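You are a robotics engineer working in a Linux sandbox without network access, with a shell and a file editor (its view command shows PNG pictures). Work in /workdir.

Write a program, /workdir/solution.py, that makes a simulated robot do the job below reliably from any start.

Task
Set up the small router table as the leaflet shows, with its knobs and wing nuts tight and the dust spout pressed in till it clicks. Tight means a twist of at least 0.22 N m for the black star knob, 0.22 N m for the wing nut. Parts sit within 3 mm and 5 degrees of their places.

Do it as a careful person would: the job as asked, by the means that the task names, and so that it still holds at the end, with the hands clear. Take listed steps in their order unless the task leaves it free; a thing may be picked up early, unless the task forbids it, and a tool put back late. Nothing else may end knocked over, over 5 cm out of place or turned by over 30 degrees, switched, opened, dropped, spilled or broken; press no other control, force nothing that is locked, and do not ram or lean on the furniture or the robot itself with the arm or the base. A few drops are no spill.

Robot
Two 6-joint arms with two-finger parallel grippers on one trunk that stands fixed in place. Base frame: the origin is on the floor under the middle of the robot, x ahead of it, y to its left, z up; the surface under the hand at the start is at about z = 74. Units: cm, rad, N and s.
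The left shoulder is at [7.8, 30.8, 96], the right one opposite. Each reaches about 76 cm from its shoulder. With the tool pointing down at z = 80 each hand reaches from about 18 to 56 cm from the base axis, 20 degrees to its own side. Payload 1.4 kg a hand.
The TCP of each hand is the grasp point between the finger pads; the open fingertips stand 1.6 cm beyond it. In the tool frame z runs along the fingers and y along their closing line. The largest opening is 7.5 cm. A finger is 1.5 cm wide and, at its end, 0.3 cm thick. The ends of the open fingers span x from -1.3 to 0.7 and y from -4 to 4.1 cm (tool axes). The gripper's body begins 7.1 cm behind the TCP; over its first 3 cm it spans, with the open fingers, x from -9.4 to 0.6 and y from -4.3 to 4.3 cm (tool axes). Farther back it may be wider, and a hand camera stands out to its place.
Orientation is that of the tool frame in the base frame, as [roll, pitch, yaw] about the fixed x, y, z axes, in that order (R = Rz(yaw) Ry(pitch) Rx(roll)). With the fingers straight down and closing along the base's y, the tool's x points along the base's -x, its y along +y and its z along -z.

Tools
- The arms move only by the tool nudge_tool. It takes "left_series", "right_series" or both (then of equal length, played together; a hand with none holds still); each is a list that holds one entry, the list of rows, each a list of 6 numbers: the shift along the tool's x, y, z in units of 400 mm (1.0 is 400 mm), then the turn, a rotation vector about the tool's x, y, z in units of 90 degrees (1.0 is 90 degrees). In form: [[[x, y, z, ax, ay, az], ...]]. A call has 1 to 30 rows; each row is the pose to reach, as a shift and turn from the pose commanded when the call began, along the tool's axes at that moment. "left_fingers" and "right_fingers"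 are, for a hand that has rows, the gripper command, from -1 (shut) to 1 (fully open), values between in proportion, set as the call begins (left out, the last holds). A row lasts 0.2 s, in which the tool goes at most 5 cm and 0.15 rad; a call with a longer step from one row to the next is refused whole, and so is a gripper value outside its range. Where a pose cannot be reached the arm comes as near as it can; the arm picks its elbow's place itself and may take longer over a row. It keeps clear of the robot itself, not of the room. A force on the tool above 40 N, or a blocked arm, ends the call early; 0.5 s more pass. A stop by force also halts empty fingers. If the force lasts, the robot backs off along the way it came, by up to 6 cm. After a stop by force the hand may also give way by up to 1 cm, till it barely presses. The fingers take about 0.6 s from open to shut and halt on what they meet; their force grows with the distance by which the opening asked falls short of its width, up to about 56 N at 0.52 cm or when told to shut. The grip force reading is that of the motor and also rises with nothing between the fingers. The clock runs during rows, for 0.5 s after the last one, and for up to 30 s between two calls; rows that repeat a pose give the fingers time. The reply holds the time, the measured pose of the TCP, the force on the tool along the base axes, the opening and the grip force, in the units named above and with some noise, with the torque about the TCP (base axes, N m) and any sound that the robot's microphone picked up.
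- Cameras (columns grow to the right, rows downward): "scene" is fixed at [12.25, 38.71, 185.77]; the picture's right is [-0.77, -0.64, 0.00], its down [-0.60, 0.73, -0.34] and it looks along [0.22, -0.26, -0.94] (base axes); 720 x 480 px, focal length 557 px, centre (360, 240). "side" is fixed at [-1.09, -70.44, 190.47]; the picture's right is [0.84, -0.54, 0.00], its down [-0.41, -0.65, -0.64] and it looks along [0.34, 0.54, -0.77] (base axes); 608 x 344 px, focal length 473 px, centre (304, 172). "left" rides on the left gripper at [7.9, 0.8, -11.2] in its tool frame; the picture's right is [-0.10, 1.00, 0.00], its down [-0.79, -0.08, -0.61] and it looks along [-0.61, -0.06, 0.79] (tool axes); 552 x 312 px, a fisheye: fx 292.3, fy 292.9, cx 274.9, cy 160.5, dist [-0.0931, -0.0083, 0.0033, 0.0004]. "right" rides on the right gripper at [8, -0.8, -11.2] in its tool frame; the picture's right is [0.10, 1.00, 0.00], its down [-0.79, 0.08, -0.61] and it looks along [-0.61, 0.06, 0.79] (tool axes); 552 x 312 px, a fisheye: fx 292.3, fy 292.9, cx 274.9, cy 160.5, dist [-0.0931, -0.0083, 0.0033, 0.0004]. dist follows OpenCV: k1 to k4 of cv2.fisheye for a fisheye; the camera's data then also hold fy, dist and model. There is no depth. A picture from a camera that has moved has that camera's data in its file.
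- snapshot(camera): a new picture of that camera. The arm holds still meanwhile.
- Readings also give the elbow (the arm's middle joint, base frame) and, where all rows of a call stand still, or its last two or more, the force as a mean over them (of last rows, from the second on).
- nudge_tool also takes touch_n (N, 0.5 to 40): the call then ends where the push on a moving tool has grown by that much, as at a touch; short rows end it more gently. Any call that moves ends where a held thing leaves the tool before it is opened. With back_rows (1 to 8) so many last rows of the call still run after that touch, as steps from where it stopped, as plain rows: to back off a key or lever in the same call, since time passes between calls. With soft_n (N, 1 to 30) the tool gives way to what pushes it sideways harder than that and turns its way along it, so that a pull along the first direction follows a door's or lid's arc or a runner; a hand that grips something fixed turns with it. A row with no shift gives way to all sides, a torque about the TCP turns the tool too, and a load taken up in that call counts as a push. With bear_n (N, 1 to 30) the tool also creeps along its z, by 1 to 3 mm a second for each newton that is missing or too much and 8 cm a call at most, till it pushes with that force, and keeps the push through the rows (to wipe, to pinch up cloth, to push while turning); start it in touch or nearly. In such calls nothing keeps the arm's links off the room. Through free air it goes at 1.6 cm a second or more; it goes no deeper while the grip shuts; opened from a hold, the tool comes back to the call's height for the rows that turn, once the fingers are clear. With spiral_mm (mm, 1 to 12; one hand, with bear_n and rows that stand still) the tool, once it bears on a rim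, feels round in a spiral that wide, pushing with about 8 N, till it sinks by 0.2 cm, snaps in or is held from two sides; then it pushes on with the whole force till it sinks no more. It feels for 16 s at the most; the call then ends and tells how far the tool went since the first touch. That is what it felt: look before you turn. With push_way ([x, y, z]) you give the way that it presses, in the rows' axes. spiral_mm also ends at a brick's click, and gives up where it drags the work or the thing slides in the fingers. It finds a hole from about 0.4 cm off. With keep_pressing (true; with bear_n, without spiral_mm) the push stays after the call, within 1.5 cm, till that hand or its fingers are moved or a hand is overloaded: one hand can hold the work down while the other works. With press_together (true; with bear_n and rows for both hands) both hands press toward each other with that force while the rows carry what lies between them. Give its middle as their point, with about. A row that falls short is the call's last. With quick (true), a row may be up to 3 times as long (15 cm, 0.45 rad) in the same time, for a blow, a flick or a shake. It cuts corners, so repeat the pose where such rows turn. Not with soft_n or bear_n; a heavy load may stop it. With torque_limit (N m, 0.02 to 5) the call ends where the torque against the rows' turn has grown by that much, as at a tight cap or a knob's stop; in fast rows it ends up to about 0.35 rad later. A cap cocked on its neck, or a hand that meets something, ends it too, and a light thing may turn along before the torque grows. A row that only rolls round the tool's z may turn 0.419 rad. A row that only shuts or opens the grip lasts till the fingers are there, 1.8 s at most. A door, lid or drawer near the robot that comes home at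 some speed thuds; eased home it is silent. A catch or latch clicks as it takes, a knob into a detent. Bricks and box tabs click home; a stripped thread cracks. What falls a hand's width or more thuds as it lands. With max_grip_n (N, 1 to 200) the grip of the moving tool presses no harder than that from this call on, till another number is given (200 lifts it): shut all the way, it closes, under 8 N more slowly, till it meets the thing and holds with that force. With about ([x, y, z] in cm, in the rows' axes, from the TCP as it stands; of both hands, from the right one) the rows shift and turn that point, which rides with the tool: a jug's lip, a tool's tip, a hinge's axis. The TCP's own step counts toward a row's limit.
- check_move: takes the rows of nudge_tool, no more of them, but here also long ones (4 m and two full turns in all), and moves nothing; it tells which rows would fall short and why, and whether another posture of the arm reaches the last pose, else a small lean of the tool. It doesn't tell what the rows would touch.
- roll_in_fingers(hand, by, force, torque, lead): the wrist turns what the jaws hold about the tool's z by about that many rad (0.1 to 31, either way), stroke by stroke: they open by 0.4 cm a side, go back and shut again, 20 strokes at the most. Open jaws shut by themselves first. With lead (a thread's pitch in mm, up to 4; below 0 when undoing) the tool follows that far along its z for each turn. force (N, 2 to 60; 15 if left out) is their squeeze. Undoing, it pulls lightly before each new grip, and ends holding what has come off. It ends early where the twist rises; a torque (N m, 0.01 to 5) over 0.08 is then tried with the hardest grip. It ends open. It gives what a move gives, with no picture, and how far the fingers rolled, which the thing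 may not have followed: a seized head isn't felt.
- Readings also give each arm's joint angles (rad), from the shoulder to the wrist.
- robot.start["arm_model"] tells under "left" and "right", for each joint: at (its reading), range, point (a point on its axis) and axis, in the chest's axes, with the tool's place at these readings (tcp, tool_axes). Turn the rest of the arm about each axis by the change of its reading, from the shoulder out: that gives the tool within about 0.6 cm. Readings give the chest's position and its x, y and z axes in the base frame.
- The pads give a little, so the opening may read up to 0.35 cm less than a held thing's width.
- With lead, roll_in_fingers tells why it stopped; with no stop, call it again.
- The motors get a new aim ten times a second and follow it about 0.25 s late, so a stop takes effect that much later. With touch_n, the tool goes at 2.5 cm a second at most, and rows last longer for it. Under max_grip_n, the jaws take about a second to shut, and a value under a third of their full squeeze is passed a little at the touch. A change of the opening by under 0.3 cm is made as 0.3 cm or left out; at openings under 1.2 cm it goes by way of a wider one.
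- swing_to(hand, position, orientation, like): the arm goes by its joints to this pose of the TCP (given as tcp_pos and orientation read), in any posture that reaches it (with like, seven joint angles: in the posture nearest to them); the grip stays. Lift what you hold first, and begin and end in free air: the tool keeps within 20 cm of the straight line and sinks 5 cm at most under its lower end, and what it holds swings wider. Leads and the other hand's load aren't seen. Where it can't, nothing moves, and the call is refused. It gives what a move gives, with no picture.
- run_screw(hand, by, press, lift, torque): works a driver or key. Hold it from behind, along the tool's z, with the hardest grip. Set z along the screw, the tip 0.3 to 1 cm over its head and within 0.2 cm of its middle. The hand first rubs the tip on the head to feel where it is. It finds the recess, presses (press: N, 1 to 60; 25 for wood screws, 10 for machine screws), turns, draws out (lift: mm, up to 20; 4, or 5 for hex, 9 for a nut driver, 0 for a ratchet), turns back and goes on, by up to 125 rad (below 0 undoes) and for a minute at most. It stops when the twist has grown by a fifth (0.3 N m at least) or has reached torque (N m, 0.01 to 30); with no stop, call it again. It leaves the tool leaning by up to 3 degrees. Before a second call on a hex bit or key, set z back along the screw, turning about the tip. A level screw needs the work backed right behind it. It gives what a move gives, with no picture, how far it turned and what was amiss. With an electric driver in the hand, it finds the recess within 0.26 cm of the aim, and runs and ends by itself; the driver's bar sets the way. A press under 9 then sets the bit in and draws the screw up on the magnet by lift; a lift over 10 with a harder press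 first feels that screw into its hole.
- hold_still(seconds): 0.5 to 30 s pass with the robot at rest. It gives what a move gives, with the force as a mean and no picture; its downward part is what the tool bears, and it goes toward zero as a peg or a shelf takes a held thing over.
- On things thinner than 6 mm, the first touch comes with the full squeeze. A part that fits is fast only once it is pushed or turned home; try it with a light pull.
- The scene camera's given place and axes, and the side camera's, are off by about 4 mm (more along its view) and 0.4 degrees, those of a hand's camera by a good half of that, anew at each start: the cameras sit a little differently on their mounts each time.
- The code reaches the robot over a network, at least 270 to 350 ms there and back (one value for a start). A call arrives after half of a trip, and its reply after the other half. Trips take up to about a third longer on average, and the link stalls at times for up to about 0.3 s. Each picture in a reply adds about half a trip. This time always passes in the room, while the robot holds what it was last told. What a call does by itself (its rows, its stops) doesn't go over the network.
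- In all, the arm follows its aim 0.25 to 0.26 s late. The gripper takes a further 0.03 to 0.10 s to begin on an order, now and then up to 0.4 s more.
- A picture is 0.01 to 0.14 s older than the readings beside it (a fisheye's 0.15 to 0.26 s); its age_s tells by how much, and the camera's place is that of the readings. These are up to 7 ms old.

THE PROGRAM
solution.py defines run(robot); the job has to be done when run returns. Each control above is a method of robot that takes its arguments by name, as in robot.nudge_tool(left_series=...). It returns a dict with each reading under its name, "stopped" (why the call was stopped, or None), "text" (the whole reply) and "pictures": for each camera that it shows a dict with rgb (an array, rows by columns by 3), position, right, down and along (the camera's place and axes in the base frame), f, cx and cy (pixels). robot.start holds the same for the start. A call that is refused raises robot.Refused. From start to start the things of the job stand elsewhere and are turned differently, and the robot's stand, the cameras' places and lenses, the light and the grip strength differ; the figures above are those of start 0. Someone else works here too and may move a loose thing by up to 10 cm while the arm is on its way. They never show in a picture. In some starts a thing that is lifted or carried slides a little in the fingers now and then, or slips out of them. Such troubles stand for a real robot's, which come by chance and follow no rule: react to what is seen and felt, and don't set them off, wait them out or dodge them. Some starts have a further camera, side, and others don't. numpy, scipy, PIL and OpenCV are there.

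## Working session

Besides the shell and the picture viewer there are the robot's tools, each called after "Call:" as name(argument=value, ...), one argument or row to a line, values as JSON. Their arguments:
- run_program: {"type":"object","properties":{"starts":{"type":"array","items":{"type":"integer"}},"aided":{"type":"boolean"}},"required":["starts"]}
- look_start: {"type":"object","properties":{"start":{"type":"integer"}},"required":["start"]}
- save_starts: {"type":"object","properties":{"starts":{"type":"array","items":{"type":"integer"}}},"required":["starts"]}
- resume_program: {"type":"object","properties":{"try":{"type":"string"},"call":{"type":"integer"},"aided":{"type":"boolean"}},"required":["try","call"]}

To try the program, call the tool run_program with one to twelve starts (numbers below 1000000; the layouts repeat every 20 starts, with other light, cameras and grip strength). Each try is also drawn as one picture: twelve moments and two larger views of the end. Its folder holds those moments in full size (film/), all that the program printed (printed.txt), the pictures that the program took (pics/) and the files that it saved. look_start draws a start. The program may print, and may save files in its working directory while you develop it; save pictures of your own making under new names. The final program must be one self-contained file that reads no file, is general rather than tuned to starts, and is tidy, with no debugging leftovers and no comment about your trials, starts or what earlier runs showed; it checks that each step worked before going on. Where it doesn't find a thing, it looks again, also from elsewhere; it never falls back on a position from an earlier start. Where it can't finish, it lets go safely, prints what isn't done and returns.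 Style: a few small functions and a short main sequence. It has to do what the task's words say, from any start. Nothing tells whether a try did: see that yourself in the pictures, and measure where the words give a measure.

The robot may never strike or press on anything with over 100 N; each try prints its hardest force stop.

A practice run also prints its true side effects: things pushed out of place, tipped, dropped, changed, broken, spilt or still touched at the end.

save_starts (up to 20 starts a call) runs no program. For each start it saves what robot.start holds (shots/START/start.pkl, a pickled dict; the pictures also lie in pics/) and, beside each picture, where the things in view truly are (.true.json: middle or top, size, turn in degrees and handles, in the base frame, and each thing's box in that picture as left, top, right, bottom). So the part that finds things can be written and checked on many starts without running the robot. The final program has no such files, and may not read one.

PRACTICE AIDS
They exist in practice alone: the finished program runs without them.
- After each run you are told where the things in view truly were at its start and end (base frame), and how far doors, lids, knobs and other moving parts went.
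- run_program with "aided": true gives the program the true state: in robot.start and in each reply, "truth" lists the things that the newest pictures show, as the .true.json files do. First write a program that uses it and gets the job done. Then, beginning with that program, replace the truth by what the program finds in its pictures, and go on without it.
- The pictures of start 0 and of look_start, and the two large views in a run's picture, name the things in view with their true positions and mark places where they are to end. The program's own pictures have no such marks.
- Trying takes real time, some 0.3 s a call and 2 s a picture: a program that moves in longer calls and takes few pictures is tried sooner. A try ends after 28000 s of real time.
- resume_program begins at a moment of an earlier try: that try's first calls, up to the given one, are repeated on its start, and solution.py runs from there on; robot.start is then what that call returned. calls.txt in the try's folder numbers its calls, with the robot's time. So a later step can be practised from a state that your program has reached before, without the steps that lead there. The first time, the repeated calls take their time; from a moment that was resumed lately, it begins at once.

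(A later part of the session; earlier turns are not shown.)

```bash
cd /workdir && cat src/h_plan.py && cat dry.py && (V=1 timeout 500 python3 dry.py 2 2>&1 | tail -40 | cut -c1-220)
```

```text
# ---------------------------------------------------------------- planning

LEAD = 1.8  # how much wider than a grip the fingers open
PLUMB = unit(np.array([-4.4, 0, -24]))  # the way from the TCP to the wrist, in the hand's frame
SIGHT = np.geomspace([1, 1e-3, -1], [8, 1e-3, -14], 10)  # the camera's line of sight


def clearances(arm, q, balls, things, most=4):
    """For each posture, the least gap from the arm and its balls to the things, and that to the bench."""
    _, elbow, wrist, hand = (arm.base() @ T for T in links(q + arm.error[:6]))
    points = np.concatenate([at(hand, balls[:, :3]), at(wrist, [[0, 0, 0]]), at(elbow, [[0, 0, 11], [0, 0, 18]])], -2)
    radii = np.r_[balls[:, 3], 4, 4, 4]
    return gaps_to(things, points, radii, most).min(-1), (points[..., 2] - radii).min(-1) - BENCH


def strain(q):
    """How awkward postures are: near the joints' ends or near full stretch."""
    room, bend = np.minimum(q - LOW, HIGH - q), q[..., 2]
    return np.where((room.min(-1) < .025) | (bend < .6), np.inf, (60 * (.12 - room).clip(0) ** 2).sum(-1) + 20 * (1 - bend).clip(0) ** 2)


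def grasps(part):
    """The hand's poses in the part's frame, with their widths and costs."""
    found = []
    for *middle, way, width, cost in part.kind.grips:
        pitches = np.arange(-35, 35)[:70 // len(part.kind.spins) + 1 if way is Z else None] * .09
        for flip in (0, pi)[:1 + (len(part.kind.spins) == 1 or way is Z)]:
            G = shift(*middle) @ turn(np.cross(Y, way), pi / 2) @ turn(Z, flip) @ DOWN @ turn(Y, pitches) @ shift(.1, 0, -.9)
            balls = gripper_balls(width + .6)
            gaps = Thing(part.name, np.eye(4)).gaps(at(G, balls[:, :3]), balls[:, 3])
            found += [(g, width, cost) for g in G[gaps.min(1) > 0]]
    return [np.array(column) for column in zip(*found)]


def hands_at(part, T, G):
    """The hand's poses for grasps G of the part at T, raised till the fingertips clear what it rests on."""
    hands = T @ G
    return shift(z=(part.body.floor(T) + .05 - at(hands, TIPS)[..., 2].min(-1)).clip(0)) @ hands


def grasp_costs(arm, part, poses, things, choice, rise=0):
    """The costs of taking the part and those of putting it down, each by pose, by spin of the part and by grasp.
    With rise, the part must come down so far."""
    G, widths, poor = choice
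    poses = poses[:, None] @ part.kind.spins
    up = np.einsum('psi,gij->psgj', poses[..., 2, :3], G[:, :3, :3])
    costs, lean = np.full(up.shape[:3], np.inf), np.arccos((up @ PLUMB).clip(-1, 1))
    p, s, g = np.nonzero((lean < (part.kind.lean if rise else 1.1)) & (abs(up[..., 1]) < .55))
    hands = hands_at(part, poses[p, s], G[g])
    q = arm.solve(hands)
    cost = strain(q) + poor[g] + lean[p, s, g] ** 2 * (12 if rise else 1) + 3 * up[p, s, g, 1] ** 2
    cost += strain(arm.solve(shift(z=rise) @ hands @ shift(z=-4))) + strain(arm.solve(shift(z=rise + 2) @ hands @ shift(z=-1)))
    cost += bool(rise) * (.3 * (q[:, 5] + .2).clip(0) * (part.name in THREADS) + 8 * (1.3 - q[:, 2]).clip(0) ** 2) + arm.dislike(q)
    cost += 3 * (gaps_to(things, at(hands, SIGHT), 0, .3).min(1) < .3)
    for width in set(widths):
        chosen = np.isfinite(cost) & (widths[g] == width)
        if chosen.any():
            balls = gripper_balls(min(width + LEAD * .7, 7.5))
            gap, bench = clearances(arm, q[chosen], np.vstack([balls, balls[32:] - [0, 0, 4, 0]]), things, 1)
            cost[chosen] += np.where((gap < 0) | (bench < -.2), np.inf, 2 * (1 - gap).clip(0) ** 2 + 5 * (-bench).clip(0))
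    costs[p, s, g] = cost
    return np.array([costs + 15 * (.55 - up @ unit(SIGHT[-1])).clip(0) ** 2, costs])  # a flat view tells little


def stages(shop, part, things):
    """Free poses where the part may be put down: in reach of the left arm, of both arms, and of the right one."""
    lying = np.vstack([part.kind.lying(down, pi / 8) for down in part.kind.downs])
    spots = plane(shop.bench.min(0), shop.bench.max(0), BENCH + 1, 2.5).reshape(-1, 3)
    spots = spots[(gaps_to(things, spots) > 2.5) & (inside(shop.bench, spots) > 3.5) & (spots[:, 0] < 62)]
    poses = part.body.resting(shift(*np.moveaxis(spots[:, None] - part.body.middle(lying), -1, 0)) @ lying)
    points = at(poses, part.body.edges[::len(part.body.edges) // 30, :3])
    room = np.minimum(gaps_to(things, points), inside(shop.bench, points) - 1).min(2)
    left, right = ((abs(arm.distance(spots) - 40) - 6).clip(0) for arm in shop.arms)
    chosen = [shop.table.T @ shift(x) @ turn(Z, [0, pi] * (part.name == 'fence')) for x in (-4, 4)]  # between the studs
    for far in (left, np.maximum(left, right)) * 6 + (right,) * 2:
        best = (room.max(1) - .04 * far ** 2 - 99 * (room.max(1) < 1.5)).argmax()
        chosen.append(poses[best][room[best] > 1.5])
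        room[norm(spots - spots[best], axis=1) < 4] = 0
    return np.vstack(chosen)


def first_leg(shop, part, goal, keep_off=(), ignored=()):
    """The cheapest way to the goal, by the bench if need be; without a goal, to any free spot. Gives the first arm,
    its grasp, the width, where the part goes and whether that is the goal; or None."""
    things, choice = shop.others(part, *ignored), grasps(part)
    poses = np.array([part.T, *stages(shop, part, things + list(keep_off))])
    costs = np.array([grasp_costs(arm, part, poses, things, choice) for arm in shop.arms])
    left = np.zeros(len(poses))
    if goal is not None:
        final = grasp_costs(shop.arms[0], part, goal[None], things, choice, part.kind.travel)
        costs, poses = np.concatenate([costs, [final, final + np.inf]], 2), np.vstack([poses, [goal]])
        left = np.r_[left + np.inf, 0]
    takes, puts = costs.min(3).swapaxes(0, 1)
    for _ in range(4):
        onward = puts + left[:, None] + 1.5
        left = np.minimum(left, (takes + onward[:, 1:].min(1, initial=np.inf, keepdims=True)).min((0, 2)))
    total = takes[:, :1] + onward[:, 1:]
    if np.isinf(total.min(initial=np.inf)):
        log('plan', part.name, 'NONE', part.middle(), 'take', takes[:, 0].min(1), 'goal', puts[0, -1].min(), len(poses))  #dev
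        return None
    a, stage, g = np.unravel_index(total.argmin(), total.shape)
    take, put = part.kind.spins[costs[a, [0, 1], [0, stage + 1], :, g].argmin(1)]
    log('plan', part.name, part.middle()[:2], len(poses), 'cost', total.min().round(1), shop.arms[a].name, 'first', takes[a, 0, g].round(1), 'to', 'goal' if goal is not None and stage == len(poses) - 2 else poses[stage + 1][:2, 3], puts[a, stage + 1, g].round(1), 'lean', *(np.degrees(np.arccos(max(-1, min(1, -(T @ choice[0][g])[2, 2])))).round() for T in (part.T @ take, poses[stage + 1] @ put)))  #dev
    return shop.arms[a], take @ choice[0][g], choice[1][g], poses[stage + 1] @ put @ inv(take), goal is not None and stage == len(poses) - 2


def curve(knots, t):
    return np.c_[(1 - t) ** 3, 3 * t * (1 - t) ** 2, 3 * t * t * (1 - t), t ** 3] @ knots


def route(shop, arm, end):
    """Joint angles along a short way to the end that keeps the hand, and what it holds, clear of the things."""
    start, rng, balls = arm.angles(), np.random.default_rng(0), gripper_balls(arm.width)
    if arm.held:
        outline = at(arm.held.T, arm.held.body.edges[::9, :3])
        balls = np.vstack([balls, np.c_[outline, np.full(len(outline), .1)]])
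    knots = np.tile([start, start, end, end], (70, 1, 1))
    knots[:, 1:3] += np.array([[1], [-1]]) * (end - start) * rng.uniform(0, .4, (70, 2, 1)) ** 1.5
    knots[1:, 1:3, 1:4] += rng.uniform(0, 1, (69, 2, 1)) * (rng.normal([.1, 1.2, 1.1], .25, (69, 2, 3)) - knots[1:, 1:3, 1:4])
    for spread in (.15, .1, .1, .05, .05):
        knots[:, 1:3] = knots[:, 1:3].clip(LOW + .05, HIGH - .05)
        paths = curve(knots, np.r_[0, eased(11)])
        gaps = np.minimum(*clearances(arm, paths, balls, shop.things))
        lengths = norm(np.diff(paths, axis=1) * [45, 45, 35, 25, 25, 25], axis=2).sum(1)
        costs = lengths + 10 * ((3.5 - gaps).clip(0) ** 2).sum(1) + 300 * (.8 - gaps).clip(0).sum(1)
        if arm.held:
            costs += 5 * (3 - inside(shop.bench, (arm.foot @ links(paths)[3])[..., :3, 3])).clip(0).sum(1)
        best = costs.argmin()
        chosen, gaps, length = knots[best].copy(), gaps[best], lengths[best]
        if gaps[3:-3].min() > 2.5 and not arm.held:
            break
        knots[:] = chosen
        knots[1:, 1:3] += rng.normal(0, spread, (69, 2, 6))
    log('route', arm.name, (arm.foot @ links(end)[3])[:3, 3], 'len', length.round(), 'gap', gaps[[0, -1]], gaps[1:-1].min().round(1))  #dev
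    if gaps.min() < min(0, gaps[0]) - .2 or np.minimum(end - LOW, HIGH - end).min() < -.03:
        raise Trouble(f'there is no free way for the {arm.name} arm')
    return curve(chosen, eased(length / 4.5))


def park(shop, arm):
    q = np.array([np.sign(arm.foot[1, 3]) * 1.4, .1, 1.55, 1.4, 0, 0])
    if abs(arm.angles() - q).max() > .2:
        arm.follow(route(shop, arm, q))


def travel(shop, arm, T, opening=None):
    """Takes the hand to T, with the other arm out of the way."""
    park(shop, shop.arms[arm is shop.arms[0]])
    arm.width = min(opening or arm.width, 7.5)
    arm.follow(route(shop, arm, arm.solve(T)), opening=opening)


def viewpoint(shop, arm, points, distance, posture=None):
    """A pose of the hand from which its camera sees the points from about so far: steeply, or with this roll and lean."""
    rolls, leans, sides, far, down = combinations(np.arange(-4, 5) * .42, np.arange(-1, 6) * .19, (-.4, 0, .4), np.arange(7) * 3 + distance, (.33, .5))
    middle = points.mean(0)
    hands = shift(*middle) @ turn(Z, arm.bearing(middle) + sides) @ turn(Y, -leans) @ DOWN @ turn(Z, rolls)
    hands = hands @ shift(far * np.sin(down) - 8, 0, 11.2 - far * np.cos(down))
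    q, eyes = arm.solve(hands), (hands @ arm.mount)[:, :3, 3]
    cost = strain(q) + arm.dislike(q) + far / 12 + sides ** 2 + 4 * (1 - arm.field.shows(at(inv(hands), points)).mean(1))
    cost += (rolls - posture[0]) ** 2 + 3 * (leans - posture[1]) ** 2 if posture else .1 * rolls ** 2 - 5 * unit(eyes - middle)[:, 2]
    cost += (3 - np.minimum(*clearances(arm, q, gripper_balls(7.5), shop.things))).clip(0) ** 2 * 3
    for thing in shop.named('table', 'leaflet', 'fence'):
        if thing.gaps(middle) > .3:
            cost += 5 * thing.body.hides(at(inv(thing.T), middle), at(inv(thing.T), eyes), -.5)
    return hands[cost.argmin()]
exec(open('lib.py').read())
sys.tracebacklimit=6
import types,time,traceback,os
VERB=os.environ.get('V')
def log(*a):
    if VERB and (a[0] in('plan','drag','haul') or VERB=='2'): print('  ',*a)
    if a[0]=='plan': EV.append(a[1][:4]+('!' if isinstance(a[2],str) else a[6][0]+f'{a[5]:.0f}'))
    if a[0]=='drag': EV.append('DRAG')
    if a[0]=='haul': EV.append(f'HAUL{a[2][:2].round()}y{a[8]:.0f}e{a[10]:.0f}{a[11] or ""}')
rd=off=tru=shot=freeze=lambda *a:None
def follow(s,path,push=0,opening=None):
    if np.isinf(strain(np.array(path))).any(): EV.append('LIMIT')
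    s.q=s.aim=np.array(path[-1]); s.width=opening or s.width; s.reply={'left_moment':[0,0,1],'heard':'snap'}; return np.zeros(6)
Arm.follow=follow; Arm.look=lambda s:None; Arm.settle=lambda s:None
def grip(s,o): s.width=o or W[0]
Arm.grip=grip; W=[0]
_pick=pick
def pick(shop,arm,part,G,width): W[0]=width; _pick(shop,arm,part,G,width)
sight_part=sight_held=lambda *a:None
sight_table=lambda shop,*a:shop.table.T
def examine(shop,part):
    p=part.middle(); arm=shop.nearest(p); travel(shop,arm,viewpoint(shop,arm,p+1.2*(at(part.T,part.body.edges[::7,:3])-p),16+norm(np.ptp(part.body.edges[:,:3],axis=0))/3),7.5); e=arm.camera()[:3,3]-p; VIEWS.append(f'{np.degrees(np.arccos(unit(e)[2])):.0f}/{norm(e):.0f}'); return part
thread_takes=lambda *a:True
check=lambda *a:None; snap_in=lambda *a:None
CACHE=pickle.load(open('dry.pkl','rb')) if os.path.exists('dry.pkl') else {}
for st in map(int,sys.argv[1:]):
    S=pickle.load(open(f'shots/{st}/start.pkl','rb')); tr=all_truth(st); EV=[]; VIEWS=[]; t0=time.time()
    shop=Shop(types.SimpleNamespace(start=S))
    if st not in CACHE:
        v=View(S['pictures']['scene']); b=bench_outline(v); L=find(v,['leaflet'],b)[0]; v.blank(L.body,L.T); R=find(v,['rack'],b)
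        CACHE[st]=b,L.T,R[0].T if R else None; pickle.dump(CACHE,open('dry.pkl','wb'))
    shop.bench,L,R=CACHE[st]
    shop.things+=[Thing(k,true_pose(k,t)) for k,ts in tr.items() for t in ts if k in HEIGHT or k=='table']+[Thing('leaflet',L)]+([Thing('rack',R)] if R is not None else [])
    shop.table=shop.named('table')[0]
    shop.things.append(Thing('stores',shift(0,5+max(at(t.T,t.body.edges[:,:3])[:,1].max() for t in shop.loose()),BENCH)))
    if os.environ.get('CACHE'): continue
    try:
        while shop.steps: shop.stowed=0; fit(shop); shop.steps.pop(0)
    except Trouble as e: EV.append(f'TROUBLE {e}'); exec(open('map.py').read()); draw_map(shop,f'view/map{st}.png'); pickle.dump([(t.name,t.T) for t in shop.things],open(f'/tmp/th{st}.pkl','wb'))
    print(st,*EV,*(VIEWS if VERB else []),f'{time.time()-t0:.0f}s',flush=True)
   plan washer NONE [51.4 18.4 74.4] take [inf inf] goal 1.7802996082334464 16
   plan washer [51.4 18.4] 16 cost 3.6 left first 0.3 to [28. -1.] 0.3 lean 21.0 21.0
   haul [ 3.5  -7.68  1.4 ] [0. 0. 0.] cost 14.9 far [0. 0. 0. 0. 0. 0. 0. 0. 0. 0.] yaw 0.0 edge 2.3 []
   drag washer left [0. 8. 0.] hold 0.2 cost 2.6 1.3 [] lean 3.0
   plan washer NONE [51.4 26.4 74.4] take [inf inf] goal 1.7802996082334464 16
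   plan washer NONE [51.4 26.4 74.4] take [inf inf] goal 1.7802996082334464 16
   plan washer NONE [51.4 26.4 74.4] take [inf inf] goal 1.7802996082334464 16
   plan washer NONE [51.4 26.4 74.4] take [inf inf] goal 1.7802996082334464 16
   plan washer [51.4 26.4] 16 cost 3.6 left first 0.3 to [28. -1.] 0.3 lean 21.0 21.0
   haul [ 3.5  -7.68  1.4 ] [-0.35 -1.97  0.  ] cost 11.9 far [0. 0. 0. 0. 0. 0. 0. 0. 0. 0.] yaw 3.0 edge 2.4 ['block']
   plan block [33. -6.] 436 cost 1.6 left first 0.1 to [40.5 39. ] 0.0 lean 5.0 5.0
   haul [ 3.5  -7.68  1.4 ] [-0.35 -1.97  0.  ] cost 11.9 far [0. 0. 0. 0. 0. 0. 0. 0. 0. 0.] yaw 3.0 edge 2.4 []
   haul [ 3.5  -7.68  1.4 ] [0. 0. 0.] cost 11.4 far [0. 0. 0. 0. 0. 0. 0. 0. 0. 0.] yaw 0.0 edge 2.4 []
   plan washer NONE [51.4 26.4 74.4] take [inf inf] goal 1.780299608233449 16
   plan washer NONE [51.4 26.4 74.4] take [inf inf] goal 1.780299608233449 16
   plan washer NONE [51.4 26.4 74.4] take [inf inf] goal 1.780299608233449 16
   plan washer NONE [51.4 26.4 74.4] take [inf inf] goal 1.780299608233449 16
   plan washer [51.4 26.4] 16 cost 3.6 left first 0.3 to [38. -1.] 0.3 lean 21.0 21.0
   haul [ 3.5  -7.68  1.4 ] [0. 0. 0.] cost 11.4 far [0. 0. 0. 0. 0. 0. 0. 0. 0. 0.] yaw 0.0 edge 2.4 []
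   drag washer left [0. 4. 0.] hold None cost 0.6 1.6 [] lean 7.0
   plan washer [51.4 30.4] 16 cost 5.5 left first 0.4 to [48.  36.5] 0.3 lean 21.0 21.0
   plan washer [48.  36.5] 16 cost 3.3 left first 0.0 to goal 1.8 lean 10.0 10.0
   plan knob [ 37.  -11.2] 44 cost 1.6 left first 0.0 to goal 0.1 lean 15.0 15.0
   plan knob [ 32.  -19.6] 44 cost 3.0 right first 0.0 to [33.  -8.5] 0.0 lean 10.0 10.0
   plan knob [33.  -8.5] 44 cost 1.5 left first 0.0 to goal 0.0 lean 10.0 10.0
   plan spout [61.8 56.2] 231 cost 7.0 left first 0.9 to [48.99 39.11] 0.2 lean 40.0 38.0
   plan spout [48.  41.5] 231 cost 4.4 left first 0.7 to [48.  41.5] 0.7 lean 38.0 57.0
   plan spout [48.  41.5] 231 cost 1.5 left first 0.0 to goal 0.0 lean 10.0 10.0
   plan riser [37.4 71.4] 78 cost 3.5 left first 0.2 to goal 1.9 lean 15.0 15.0
   plan featherboard [48.4 62. ] 152 cost 3.7 left first 0.0 to [35.5 49. ] 0.0 lean 21.0 21.0
   plan featherboard [35.5 49. ] 152 cost 2.1 left first 0.0 to goal 0.6 lean 10.0 10.0
   plan nut [ 25.6  -18.31] 450 cost 5.7 right first 0.0 to [ 40.92 -27.  ] 0.0 lean 8.0 8.0
   plan nut [ 40.5 -26. ] 450 cost 4.2 right first 0.5 to [ 30.5  -18.72] 0.5 lean 28.0 50.0
   plan nut [ 30.5 -18.5] 450 cost 1.7 left first 0.2 to goal 0.0 lean 22.0 10.0
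   plan nut [ 51.41 -29.49] 450 cost 5.1 right first 1.4 to [ 30.58 -18.7 ] 0.6 lean 44.0 35.0
   plan nut [ 30.5 -18.5] 450 cost 1.6 left first 0.0 to goal 0.0 lean 22.0 10.0
   plan guard [ 53.3 -17.9] 199 cost 4.8 right first 0.1 to [ 31.15 -13.5 ] 0.5 lean 12.0 23.0
   plan guard [ 30.5 -13.5] 199 cost 2.8 left first 0.8 to goal 0.5 lean 23.0 10.0
   plan block [40.5 39. ] 562 cost 2.3 left first 0.0 to goal 0.8 lean 15.0 15.0
2 fencl2 fencl2 wash! washl8 blocr2 washr9 washr5 washl3 wash! wash! wash! wash! washl4 HAUL[-0. -2.]y-2e2 HAUL[0. 0.]y0e2 wash! wash! wash! wash! washl4 HAUL[0. 0.]y0e2 DRAG DRAG wash! wash! wash! wash! washl4 HAUL[0. 0
```

```bash
cd /workdir && cat src/f_kinds.py && cat src/i_see.py
```

```text
# ---------------------------------------------------------------- the things of the job

class Kind:
    """A kind of thing: its colour, its turns that change nothing, the ways it can lie (the usual ones first), the ways
    to put it down, where to grip it, how far it slides home, how far the tool may lean for that, its weight, and the
    least share of its edges that a close view shows."""

    def __init__(self, colour, symmetry, rests=((X, 0),), usual=1, downs=(), grips=(), travel=0, lean=.8, weight=0, share=.35):
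        self.colour, self.spins = np.array(colour), turn(Z, np.arange(symmetry) * 2 * pi / symmetry)
        self.rests, self.usual = [turn(*rest) for rest in rests], usual
        self.downs = [turn(*down) for down in downs or rests[:min(usual, 2)]]
        self.grips, self.travel, self.lean, self.weight, self.share = grips, travel, lean, weight, share

    def lying(self, rest, step):
        """The poses in which it lies in this way, turned in steps of this angle."""
        return turn(Z, np.arange(0, 6.28 / (len(self.spins) if abs(rest[2, 2]) > .999 else 1), step)) @ rest


# A colour is log(red / green), log(blue / green) and log(green), less the bench's, then how far each may stray.
# A grip is its middle (x, y, z), the direction in which the fingers close, its width and how poor it is.
WHITE, BLACK = (.23, .16, .8, .13, .15, .5), (.22, .18, -.6, .12, .15, .65)
KINDS = dict(
    table=Kind(WHITE, 1), leaflet=Kind((.25, .05, .7, .16, .25, .55), 1), rack=Kind((.45, -.1, .05, .18, .22, .4), 2),
    stud=Kind(WHITE, 24, grips=[(0, 0, .6, X, .6, 0)]),
    fence=Kind((.29, -.1, .55, .13, .2, .65), 1, travel=2.7, weight=2.5, share=.48,
               grips=[(0, -.8, 2.5, X, 6, 0), (0, -4, 4.45, Y, 1.4, .6), *((x, -4, 3.3, Y, 1.4, 1.5) for x in (-5, 5))]),
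    washer=Kind((.23, .16, .68, .13, .15, .65), 24, grips=[(0, 0, .4, X, 2.4, 0)], travel=1.5, share=.27),
    knob=Kind(BLACK, 6, [(X, 0), (X, pi), (X, 1)], grips=[(0, 0, 1.8, X, 3.6, 0)], travel=.7, lean=.3, share=.2),
    spout=Kind(BLACK, 24, [(Y, 0), (Y, 1.65), (Y, pi)], 2, travel=1.2, lean=.2, share=.23,
               grips=[(0, 0, 3.2, Y, 3.4, 0), (0, 0, 2.6, Z, 5.2, 1)]),
    riser=Kind((.46, -.15, .45, .16, .22, .45), 2, grips=[(0, 0, .6, Y, 3.6, 0)], travel=3),
    featherboard=Kind((.42, -.9, .5, .25, .6, .6), 1, grips=[(0, 0, .6, Y, 5.6, 0)], travel=1.8),
    nut=Kind((.23, .13, .1, .13, .2, 1.4), 2, [(X, 0), (X, pi / 2), (X, 1.99)], 3, [(X, .2), (X, pi / 2)], travel=.5, lean=.3, share=.18,
             grips=[(0, 0, 1.6, X, 3.6, 0), (0, 0, .85, Z, 1.7, 1.5)]),
    guard=Kind((.72, -.55, .05, .3, .75, .7), 1, [(X, .37), (X, 0), (X, -pi / 2), (X, 2.46)], travel=1.2,
               grips=[(x, 1.3, 2.7, Y, 1.4, abs(x) / 9) for x in (-2.2, 0, 2.2)]),
    block=Kind((1, .08, -.3, .45, .22, .7), 2, [(Y, 0), (Y, pi / 2), (Y, .8), (Y, pi), (X, pi / 2)], 3, [(Y, 0), (Y, pi / 2), (Y, 1.9)], travel=1.2,
               grips=[(0, 0, 2.5, X, 2.8, 0), (0, 0, 2.5, Y, 4.8, .1)]))

FENCE = shift(0, 5.25, 0)
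STEPS = [('fence', FENCE), ('washer', shift(11, 7.15, 1.2)), ('washer', shift(-11, 7.15, 1.2)),
         ('knob', shift(11, 7.15, 2)), ('knob', shift(-11, 7.15, 2)), ('spout', FENCE @ shift(0, -.1, 2.4)),
         ('riser', shift(0, -7.68, 0)), ('featherboard', shift(0, -6.48, 1.2)),
         ('nut', shift(3.5, -7.68, 2.4)), ('nut', shift(-3.5, -7.68, 2.4)),
         ('guard', FENCE @ shift(0, -5.3, 3.6)), ('block', shift(-12.5, -3.2, -1.2))]
THREADS = dict(knob=.125, nut=.09)  # their pitches
STUDS = np.array([(3.5, -7.68, 1.4), (-3.5, -7.68, 1.4), (11, 7.15, 1.3), (-11, 7.15, 1.3)])


class Thing:
    """Something on the bench or, with T in the hand's frame, in a hand. The score tells how clearly it was seen."""
    fast = clicked = False  # on its way home, it no longer comes off; it has clicked home
    turned = 0  # how far it has been screwed on

    def __init__(self, name, T, score=1):
        self.name, self.T, self.score, self.body, self.kind = name, T, score, SHAPES[name], KINDS.get(name)

    def middle(self):
        return self.body.middle(self.T)

    def on_top(self):
        return self.middle()[2] > TOP - 1

    def without(self, unwanted):
        """The thing without those of its solids whose corners are unwanted."""
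        rest = Thing(self.name, self.T)
        rest.body = Body(1)
        for corners in self.body.corners:
            if not unwanted(corners):
                rest.body.solid(corners)
        return rest

    def gaps(self, points, radii=0):
        return gaps_to([self], points, radii)


def gaps_to(things, points, radii=0, most=4):
    """How far these balls are from the nearest of the things, up to so much."""
    def near(chosen, corners):
        for column, low, high in zip(columns[::-1], corners.min(0)[::-1], corners.max(0)[::-1]):
            chosen = chosen[abs(column[chosen] - (low + high) / 2) - radii[chosen] < (high - low) / 2 + most]
        return chosen

    columns, radii = points.reshape(-1, 3).T.copy(), np.broadcast_to(radii, points.shape[:-1]).ravel()
    gaps, every = np.full(len(radii), most, float), np.arange(len(radii))
    for thing in things:
        about = near(every, at(thing.T, np.vstack(thing.body.corners)))
        for planes, corners in zip(thing.body.solids, thing.body.corners) if len(about) else ():
            chosen, planes = near(about, at(thing.T, corners)), planes @ inv(thing.T)
            gaps[chosen] = np.minimum(gaps[chosen], (planes[:, :3] @ columns[:, chosen] + planes[:, 3:]).max(0) - radii[chosen])
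    return gaps.reshape(points.shape[:-1])


class Shop:
    """The arms, the steps still to do and all that is known to be about."""

    def __init__(self, robot):
        self.robot, self.arms, self.steps = robot, [Arm(robot, 'left'), Arm(robot, 'right')], list(STEPS)
        self.things, self.table, self.bench, self.cameras = [Thing('trunk', np.eye(4))], None, None, {}
        self.begun, self.stowed = False, 0  # the next part has been at its place; how many were moved aside for it

    def others(self, *these):
        return [thing for thing in self.things if thing not in these]

    def named(self, *names):
        return [thing for thing in self.things if thing.name in names]

    def loose(self):
        return self.named(*dict(STEPS))

    def lacking(self, least=-2):
        """The names of the things that are not known with more than this score."""
        wanted = Counter(['rack'] + [name for name, _ in self.steps])
        return list((wanted - Counter(thing.name for thing in self.things if thing.score > least)).elements())

    def nearest(self, point):
        return min(self.arms, key=lambda arm: arm.distance(point))

    def cover(self, thing):
        """What may hide the thing in a picture."""
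        held = [(arm.held.body, arm.hand() @ arm.held.T) for arm in self.arms if arm.held and arm.held is not thing]
        return held + [(other.body, other.T) for other in self.others(thing) if other.kind]


# ---------------------------------------------------------------- keeping track of the things

SURE, FAIR = .45, .4  # the scores of a thing that was seen clearly, and of one that is most likely true


def note(shop, view, area, below=2):
    """Replaces the parts in an area that the view should show, if their score is below this, by those it does show."""
    shot('note', view, shop.things[0], None)  #dev
    for thing in shop.named('table', 'leaflet'):
        view.blank(thing.body, thing.T)
    former = [part for part in shop.loose() if not part.on_top() and part.score < below * (
        inside(area, part.middle()) > 0 and view.shows(at(part.T, part.body.edges[:, :3])).mean() > .8)]
    shop.things = shop.others(*former)
    for part in shop.loose():
        view.blank(part.body, part.T)
    names = [name for name, _ in shop.steps] + ['rack'] if below > SURE else shop.lacking()
    hints = former if view.k else []
    found = [thing for thing in find(view, names, area, hints=hints) if thing.score > SURE - .1 * any(thing.name == hint.name for hint in hints)]
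    for _ in range(2):
        for thing in found:
            if thing.name != 'rack' or not shop.named('rack'):
                shop.things.append(thing)
            view.blank(thing.body, thing.T)
            log('   noted', thing.name, thing.middle(), round(thing.score, 2), np.array(thing.dev), off(thing.name, thing.T))  #dev
        found = find(view, shop.lacking(), area)


def place_table(shop, view, camera):
    """Finds the table in a fixed camera's view; the first time, the view is set right by it."""
    poses = [level(seen.T, shift(z=TOP)) for seen in find(view, ['table'], shop.bench) if seen.score > SURE]
    if poses and not shop.table:
        shop.table = Thing('table', poses[0])
        shop.things.append(shop.table)
    if shop.table:
        table, trust = shop.table, within(2, 2, .6, .007, .007, .1)
        poses = [table.T] + [T @ turn(Z, pi * (T[:3, 0] @ table.T[:3, 0] < 0)) for T in poses]
        seen, share, _ = max((locate(view, table.body, T, trust, trust) for T in poses), key=lambda fit: fit[1])
        log('table seen', camera, round(share, 2), between(table.T, seen))  #dev
        if share > .5 and camera not in shop.cameras:
            view.T = shop.cameras[camera] = table.T @ inv(seen) @ view.T
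        elif share > .5 and camera == 'scene' and norm(between(seen, table.T) * [1, 1, 0, 0, 0, 15]) > .7:
            table.T = level(seen, table.T)


def survey(shop):
    """Looks over the bench with the fixed cameras."""
    for arm in shop.arms:
        park(shop, arm)
    for camera, below in (('scene', 2), ('side', SURE)):
        if camera in shop.robot.start['pictures']:
            view = View(shop.robot.snapshot(camera=camera)['pictures'][camera])
            view.T = shop.cameras.get(camera, view.T)
            shop.bench = bench_outline(view) if shop.bench is None else shop.bench
            place_table(shop, view, camera)
            if camera in shop.cameras:
                view.blank(shop.table.body, shop.table.T)
                for leaflet in find(view, ['leaflet'], shop.bench):
                    if leaflet.score > SURE and (camera == 'scene' or not shop.named('leaflet')):
                        shop.things = shop.others(*shop.named('leaflet')) + [leaflet]
                note(shop, view, work_area(shop), below)
    if not shop.named('leaflet'):
        raise Trouble('the router table and its leaflet are not to be seen')


def work_area(shop):
    """The part of the bench that belongs to this job."""
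    near = oblong(0, 100, *(shop.table.T[1, 3] + [-70, 58]))
    return cv2.intersectConvexConvex(shop.bench.astype('f4'), near.astype('f4'))[1][:, 0]


def sight_table(shop, arm, view, doubt=.1):
    """Places the table in the view, and learns from it; it may have moved by doubt. Gives its pose, or None."""
    table, spread = shop.table, np.array([doubt, doubt, .01, 0, 0, doubt / 12])
    loosely = inv(2 * arm.doubt(table.T) + inv(within(*np.hypot(1.5 * spread, [.3] * 3 + [.01] * 3))))
    seen, share, trust = locate(view, table.body, table.T, loosely, loosely, shop.cover(table))
    log('table', arm.name, 'share', round(share, 2), 'sd', np.diag(inv(trust)) ** .5 * [10, 10, 10, 1e3, 1e3, 1e3])  #dev
    shot('table', view, table, seen)  #dev
    if share > .6:
        seen = arm.learn(view, seen, trust, table.T, spread)
        table.T = level(seen, table.T) if doubt else table.T
        return seen


def look_at_table(shop, arm, doubt, posture=(0, 0)):
    middle = shop.table.T[:3, 3]
    travel(shop, arm, viewpoint(shop, arm, middle + unit(arm.foot[:3, 3] - middle) * [[4, 4, 0]], 22, posture), 7.5)
    return sight_table(shop, arm, arm.look(), doubt) is not None


def calibrate(shop, arm):
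    """Learns the arm's errors from looking at the table in several postures."""
    postures = (0, 0), (1.2, 0), (1.2, .5), (0, .55), (-1.2, .5), (-1.2, 0)
    if sum(look_at_table(shop, arm, 0, posture) for posture in postures) < 2:
        raise Trouble(f'the {arm.name} camera does not find the table')


def look_at(shop, points, radius, distance):
    point = points.mean(0)
    arm = shop.nearest(point)
    travel(shop, arm, viewpoint(shop, arm, points, distance), 7.5)
    note(shop, arm.look(), cv2.intersectConvexConvex(work_area(shop), ring(radius, *point[:2]).astype('f4'))[1][:, 0])
    return arm


def search_top(shop, name):
    """Looks for a part that has fallen on the router table's top. Gives it, or None."""
    arm, table = shop.arms[0], shop.table
    for x in (-8, 8):
        travel(shop, arm, viewpoint(shop, arm, at(table.T, np.c_[ring(9, x), np.zeros(20)]), 22), 7.5)
        view = arm.look()
        sight_table(shop, arm, view)
        view.blank(table.without(lambda corners: corners[:, 2].min() < -8).body, table.T)
        shot('top', view, shop.things[0], None)  #dev
        for part in find(view, [name], at(table.T, table.body.corners[0])[:, :2], TOP):
            log('   on top', part.name, part.middle(), round(part.score, 2), np.array(part.dev), off(part.name, part.T))  #dev
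            if part.score > SURE:
                shop.things.append(part)
                return part


def examine(shop, part):
    """Looks at a part from close by. Gives it as it is seen now, or None."""
    if part.on_top():
        return part if part.score > 0 else shop.things.remove(part) or search_top(shop, part.name)
    point, size = part.middle(), part.body.size()
    log('examine', part.name, point)  #dev
    part.score = -1
    arm = look_at(shop, point + 1.2 * (at(part.T, part.body.edges[::7, :3]) - point), 8 + size / 4, 16 + size / 3)
    near = [thing for thing in shop.named(part.name) if norm(thing.middle() - point) < 11]
    if not near:
        arm.spurned.append(arm.q)
    return min(near, key=lambda thing: norm(thing.middle() - point), default=None)


def spots(shop):
    """Places from over which the hands' cameras see the whole bench."""
    area = work_area(shop)
    points = plane(area.min(0) + 7, area.max(0), BENCH + 1, 13).reshape(-1, 3)
    points = points[(gaps_to(shop.named('table', 'leaflet'), points) > -4) & (inside(area, points) > 0)]
    return [point for point in points if shop.nearest(point).distance(point) < 78]


def look_over(shop, point):
    log('sweep', point, shop.lacking(FAIR))  #dev
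    with suppress(Trouble):
        look_at(shop, np.c_[ring(6, *point[:2]), np.full(20, point[2])], 15, 25)


def take_stock(shop):
    """Takes a closer look at doubtful parts, and goes over the bench while one is lacking."""
    for part in shop.loose():
        if 0 < part.score < FAIR and part in shop.things:
            with suppress(Trouble):
                examine(shop, part)
    for point in spots(shop):
        if set(shop.lacking()) - {'rack'}:
            look_over(shop, point)


def uncover(shop, part):
    """Examines a part; if it does not show well, what lies on it is moved away."""
    seen = examine(shop, part)
    over = [other for other in shop.loose() if other is not seen and other.gaps(part.middle()) < 2]
    if over and not (seen and seen.score > SURE):
        stow(shop, over[0], [Thing(part.name, shift(x, y) @ part.T) for x, y in ring(4, n=6)])
        seen = examine(shop, part)
    return seen


def seek(shop, name):
    """A part of this kind, seen from close by. If there is none where it was, it is looked for farther and farther."""
    doubtful = []
    for search, *where in [(bool,), (survey,), (search_top, name), *((look_over, point) for point in spots(shop))]:
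        search(shop, *where)
        for part in sorted(shop.named(name), key=lambda part: (part.score < FAIR, shop.arms[0].distance(part.middle()))):
            score, seen = part.score, uncover(shop, part)
            if seen and max(score, seen.score) > FAIR:
                return seen
            if seen:
                doubtful.append(seen)
                shop.things = shop.others(seen)
    if not doubtful:
        raise Trouble(f'no {name} is to be found')
    shop.things.append(max(doubtful, key=lambda part: part.score))
    return shop.things[-1]


def sight_part(shop, arm, part):
    """Places a lying part more exactly, from where the hand is."""
    view = arm.look()
    seen, share, trust = locate(view, part.body, part.T, within(.35, .35, .15, .015, .015, .06), ASTRAY, shop.cover(part))
    log('part', part.name, 'share', round(share, 2), 'moved', between(part.T, seen) * [10, 10, 10, 57, 57, 57], 'truth', off(part.name, seen))  #dev
    shot('part', view, part, seen)  #dev
    if share < part.kind.share:
        part.score = -1
        raise Trouble(f'the {part.name} is not where it was')
    rest = min((level(seen, rest) for rest in part.kind.rests), key=lambda T: norm(between(T, seen)[3:]))
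    seen = arm.learn(view, seen, trust, part.body.resting(rest), [9, 9, 99 if part.on_top() else .15, .05, .05, 9])
    rest = level(seen, rest)
    part.T = shift(*part.body.middle(seen) - part.body.middle(rest)) @ rest if norm(between(rest, seen)[3:]) < .2 else seen


def sight_held(arm, view):
    """Places the held part in the hand, where it may have slid."""
    part, hand = arm.held, arm.hand()
    axes = np.kron(np.eye(2), hand[:3, :3])
    firm, loose = (axes @ within(*spread) @ axes.T for spread in ((.15, .1, .12, .012, .03, .012), (.5, .1, .4, .015, .15, .015)))
    seen, share, _ = locate(view, part.body, hand @ part.T, firm, loose, prior=hand @ part.gripped)
    log('held', part.name, 'share', round(share, 2), 'moved', between(part.T, inv(hand) @ seen) * [10, 10, 10, 57, 57, 57], 'truth', off(part.name, seen), 'w', arm.width)  #dev
    shot('held', view, part, seen)  #dev
    if share < part.kind.share or arm.width < .6:
        raise Trouble(f'the {part.name} is not in the hand as it should be')
    part.T = inv(hand) @ seen
    if norm(between(part.T, part.gripped) * [1, 1, 1, 3, 3, 3]) > .35:
        part.gripped = part.T
```

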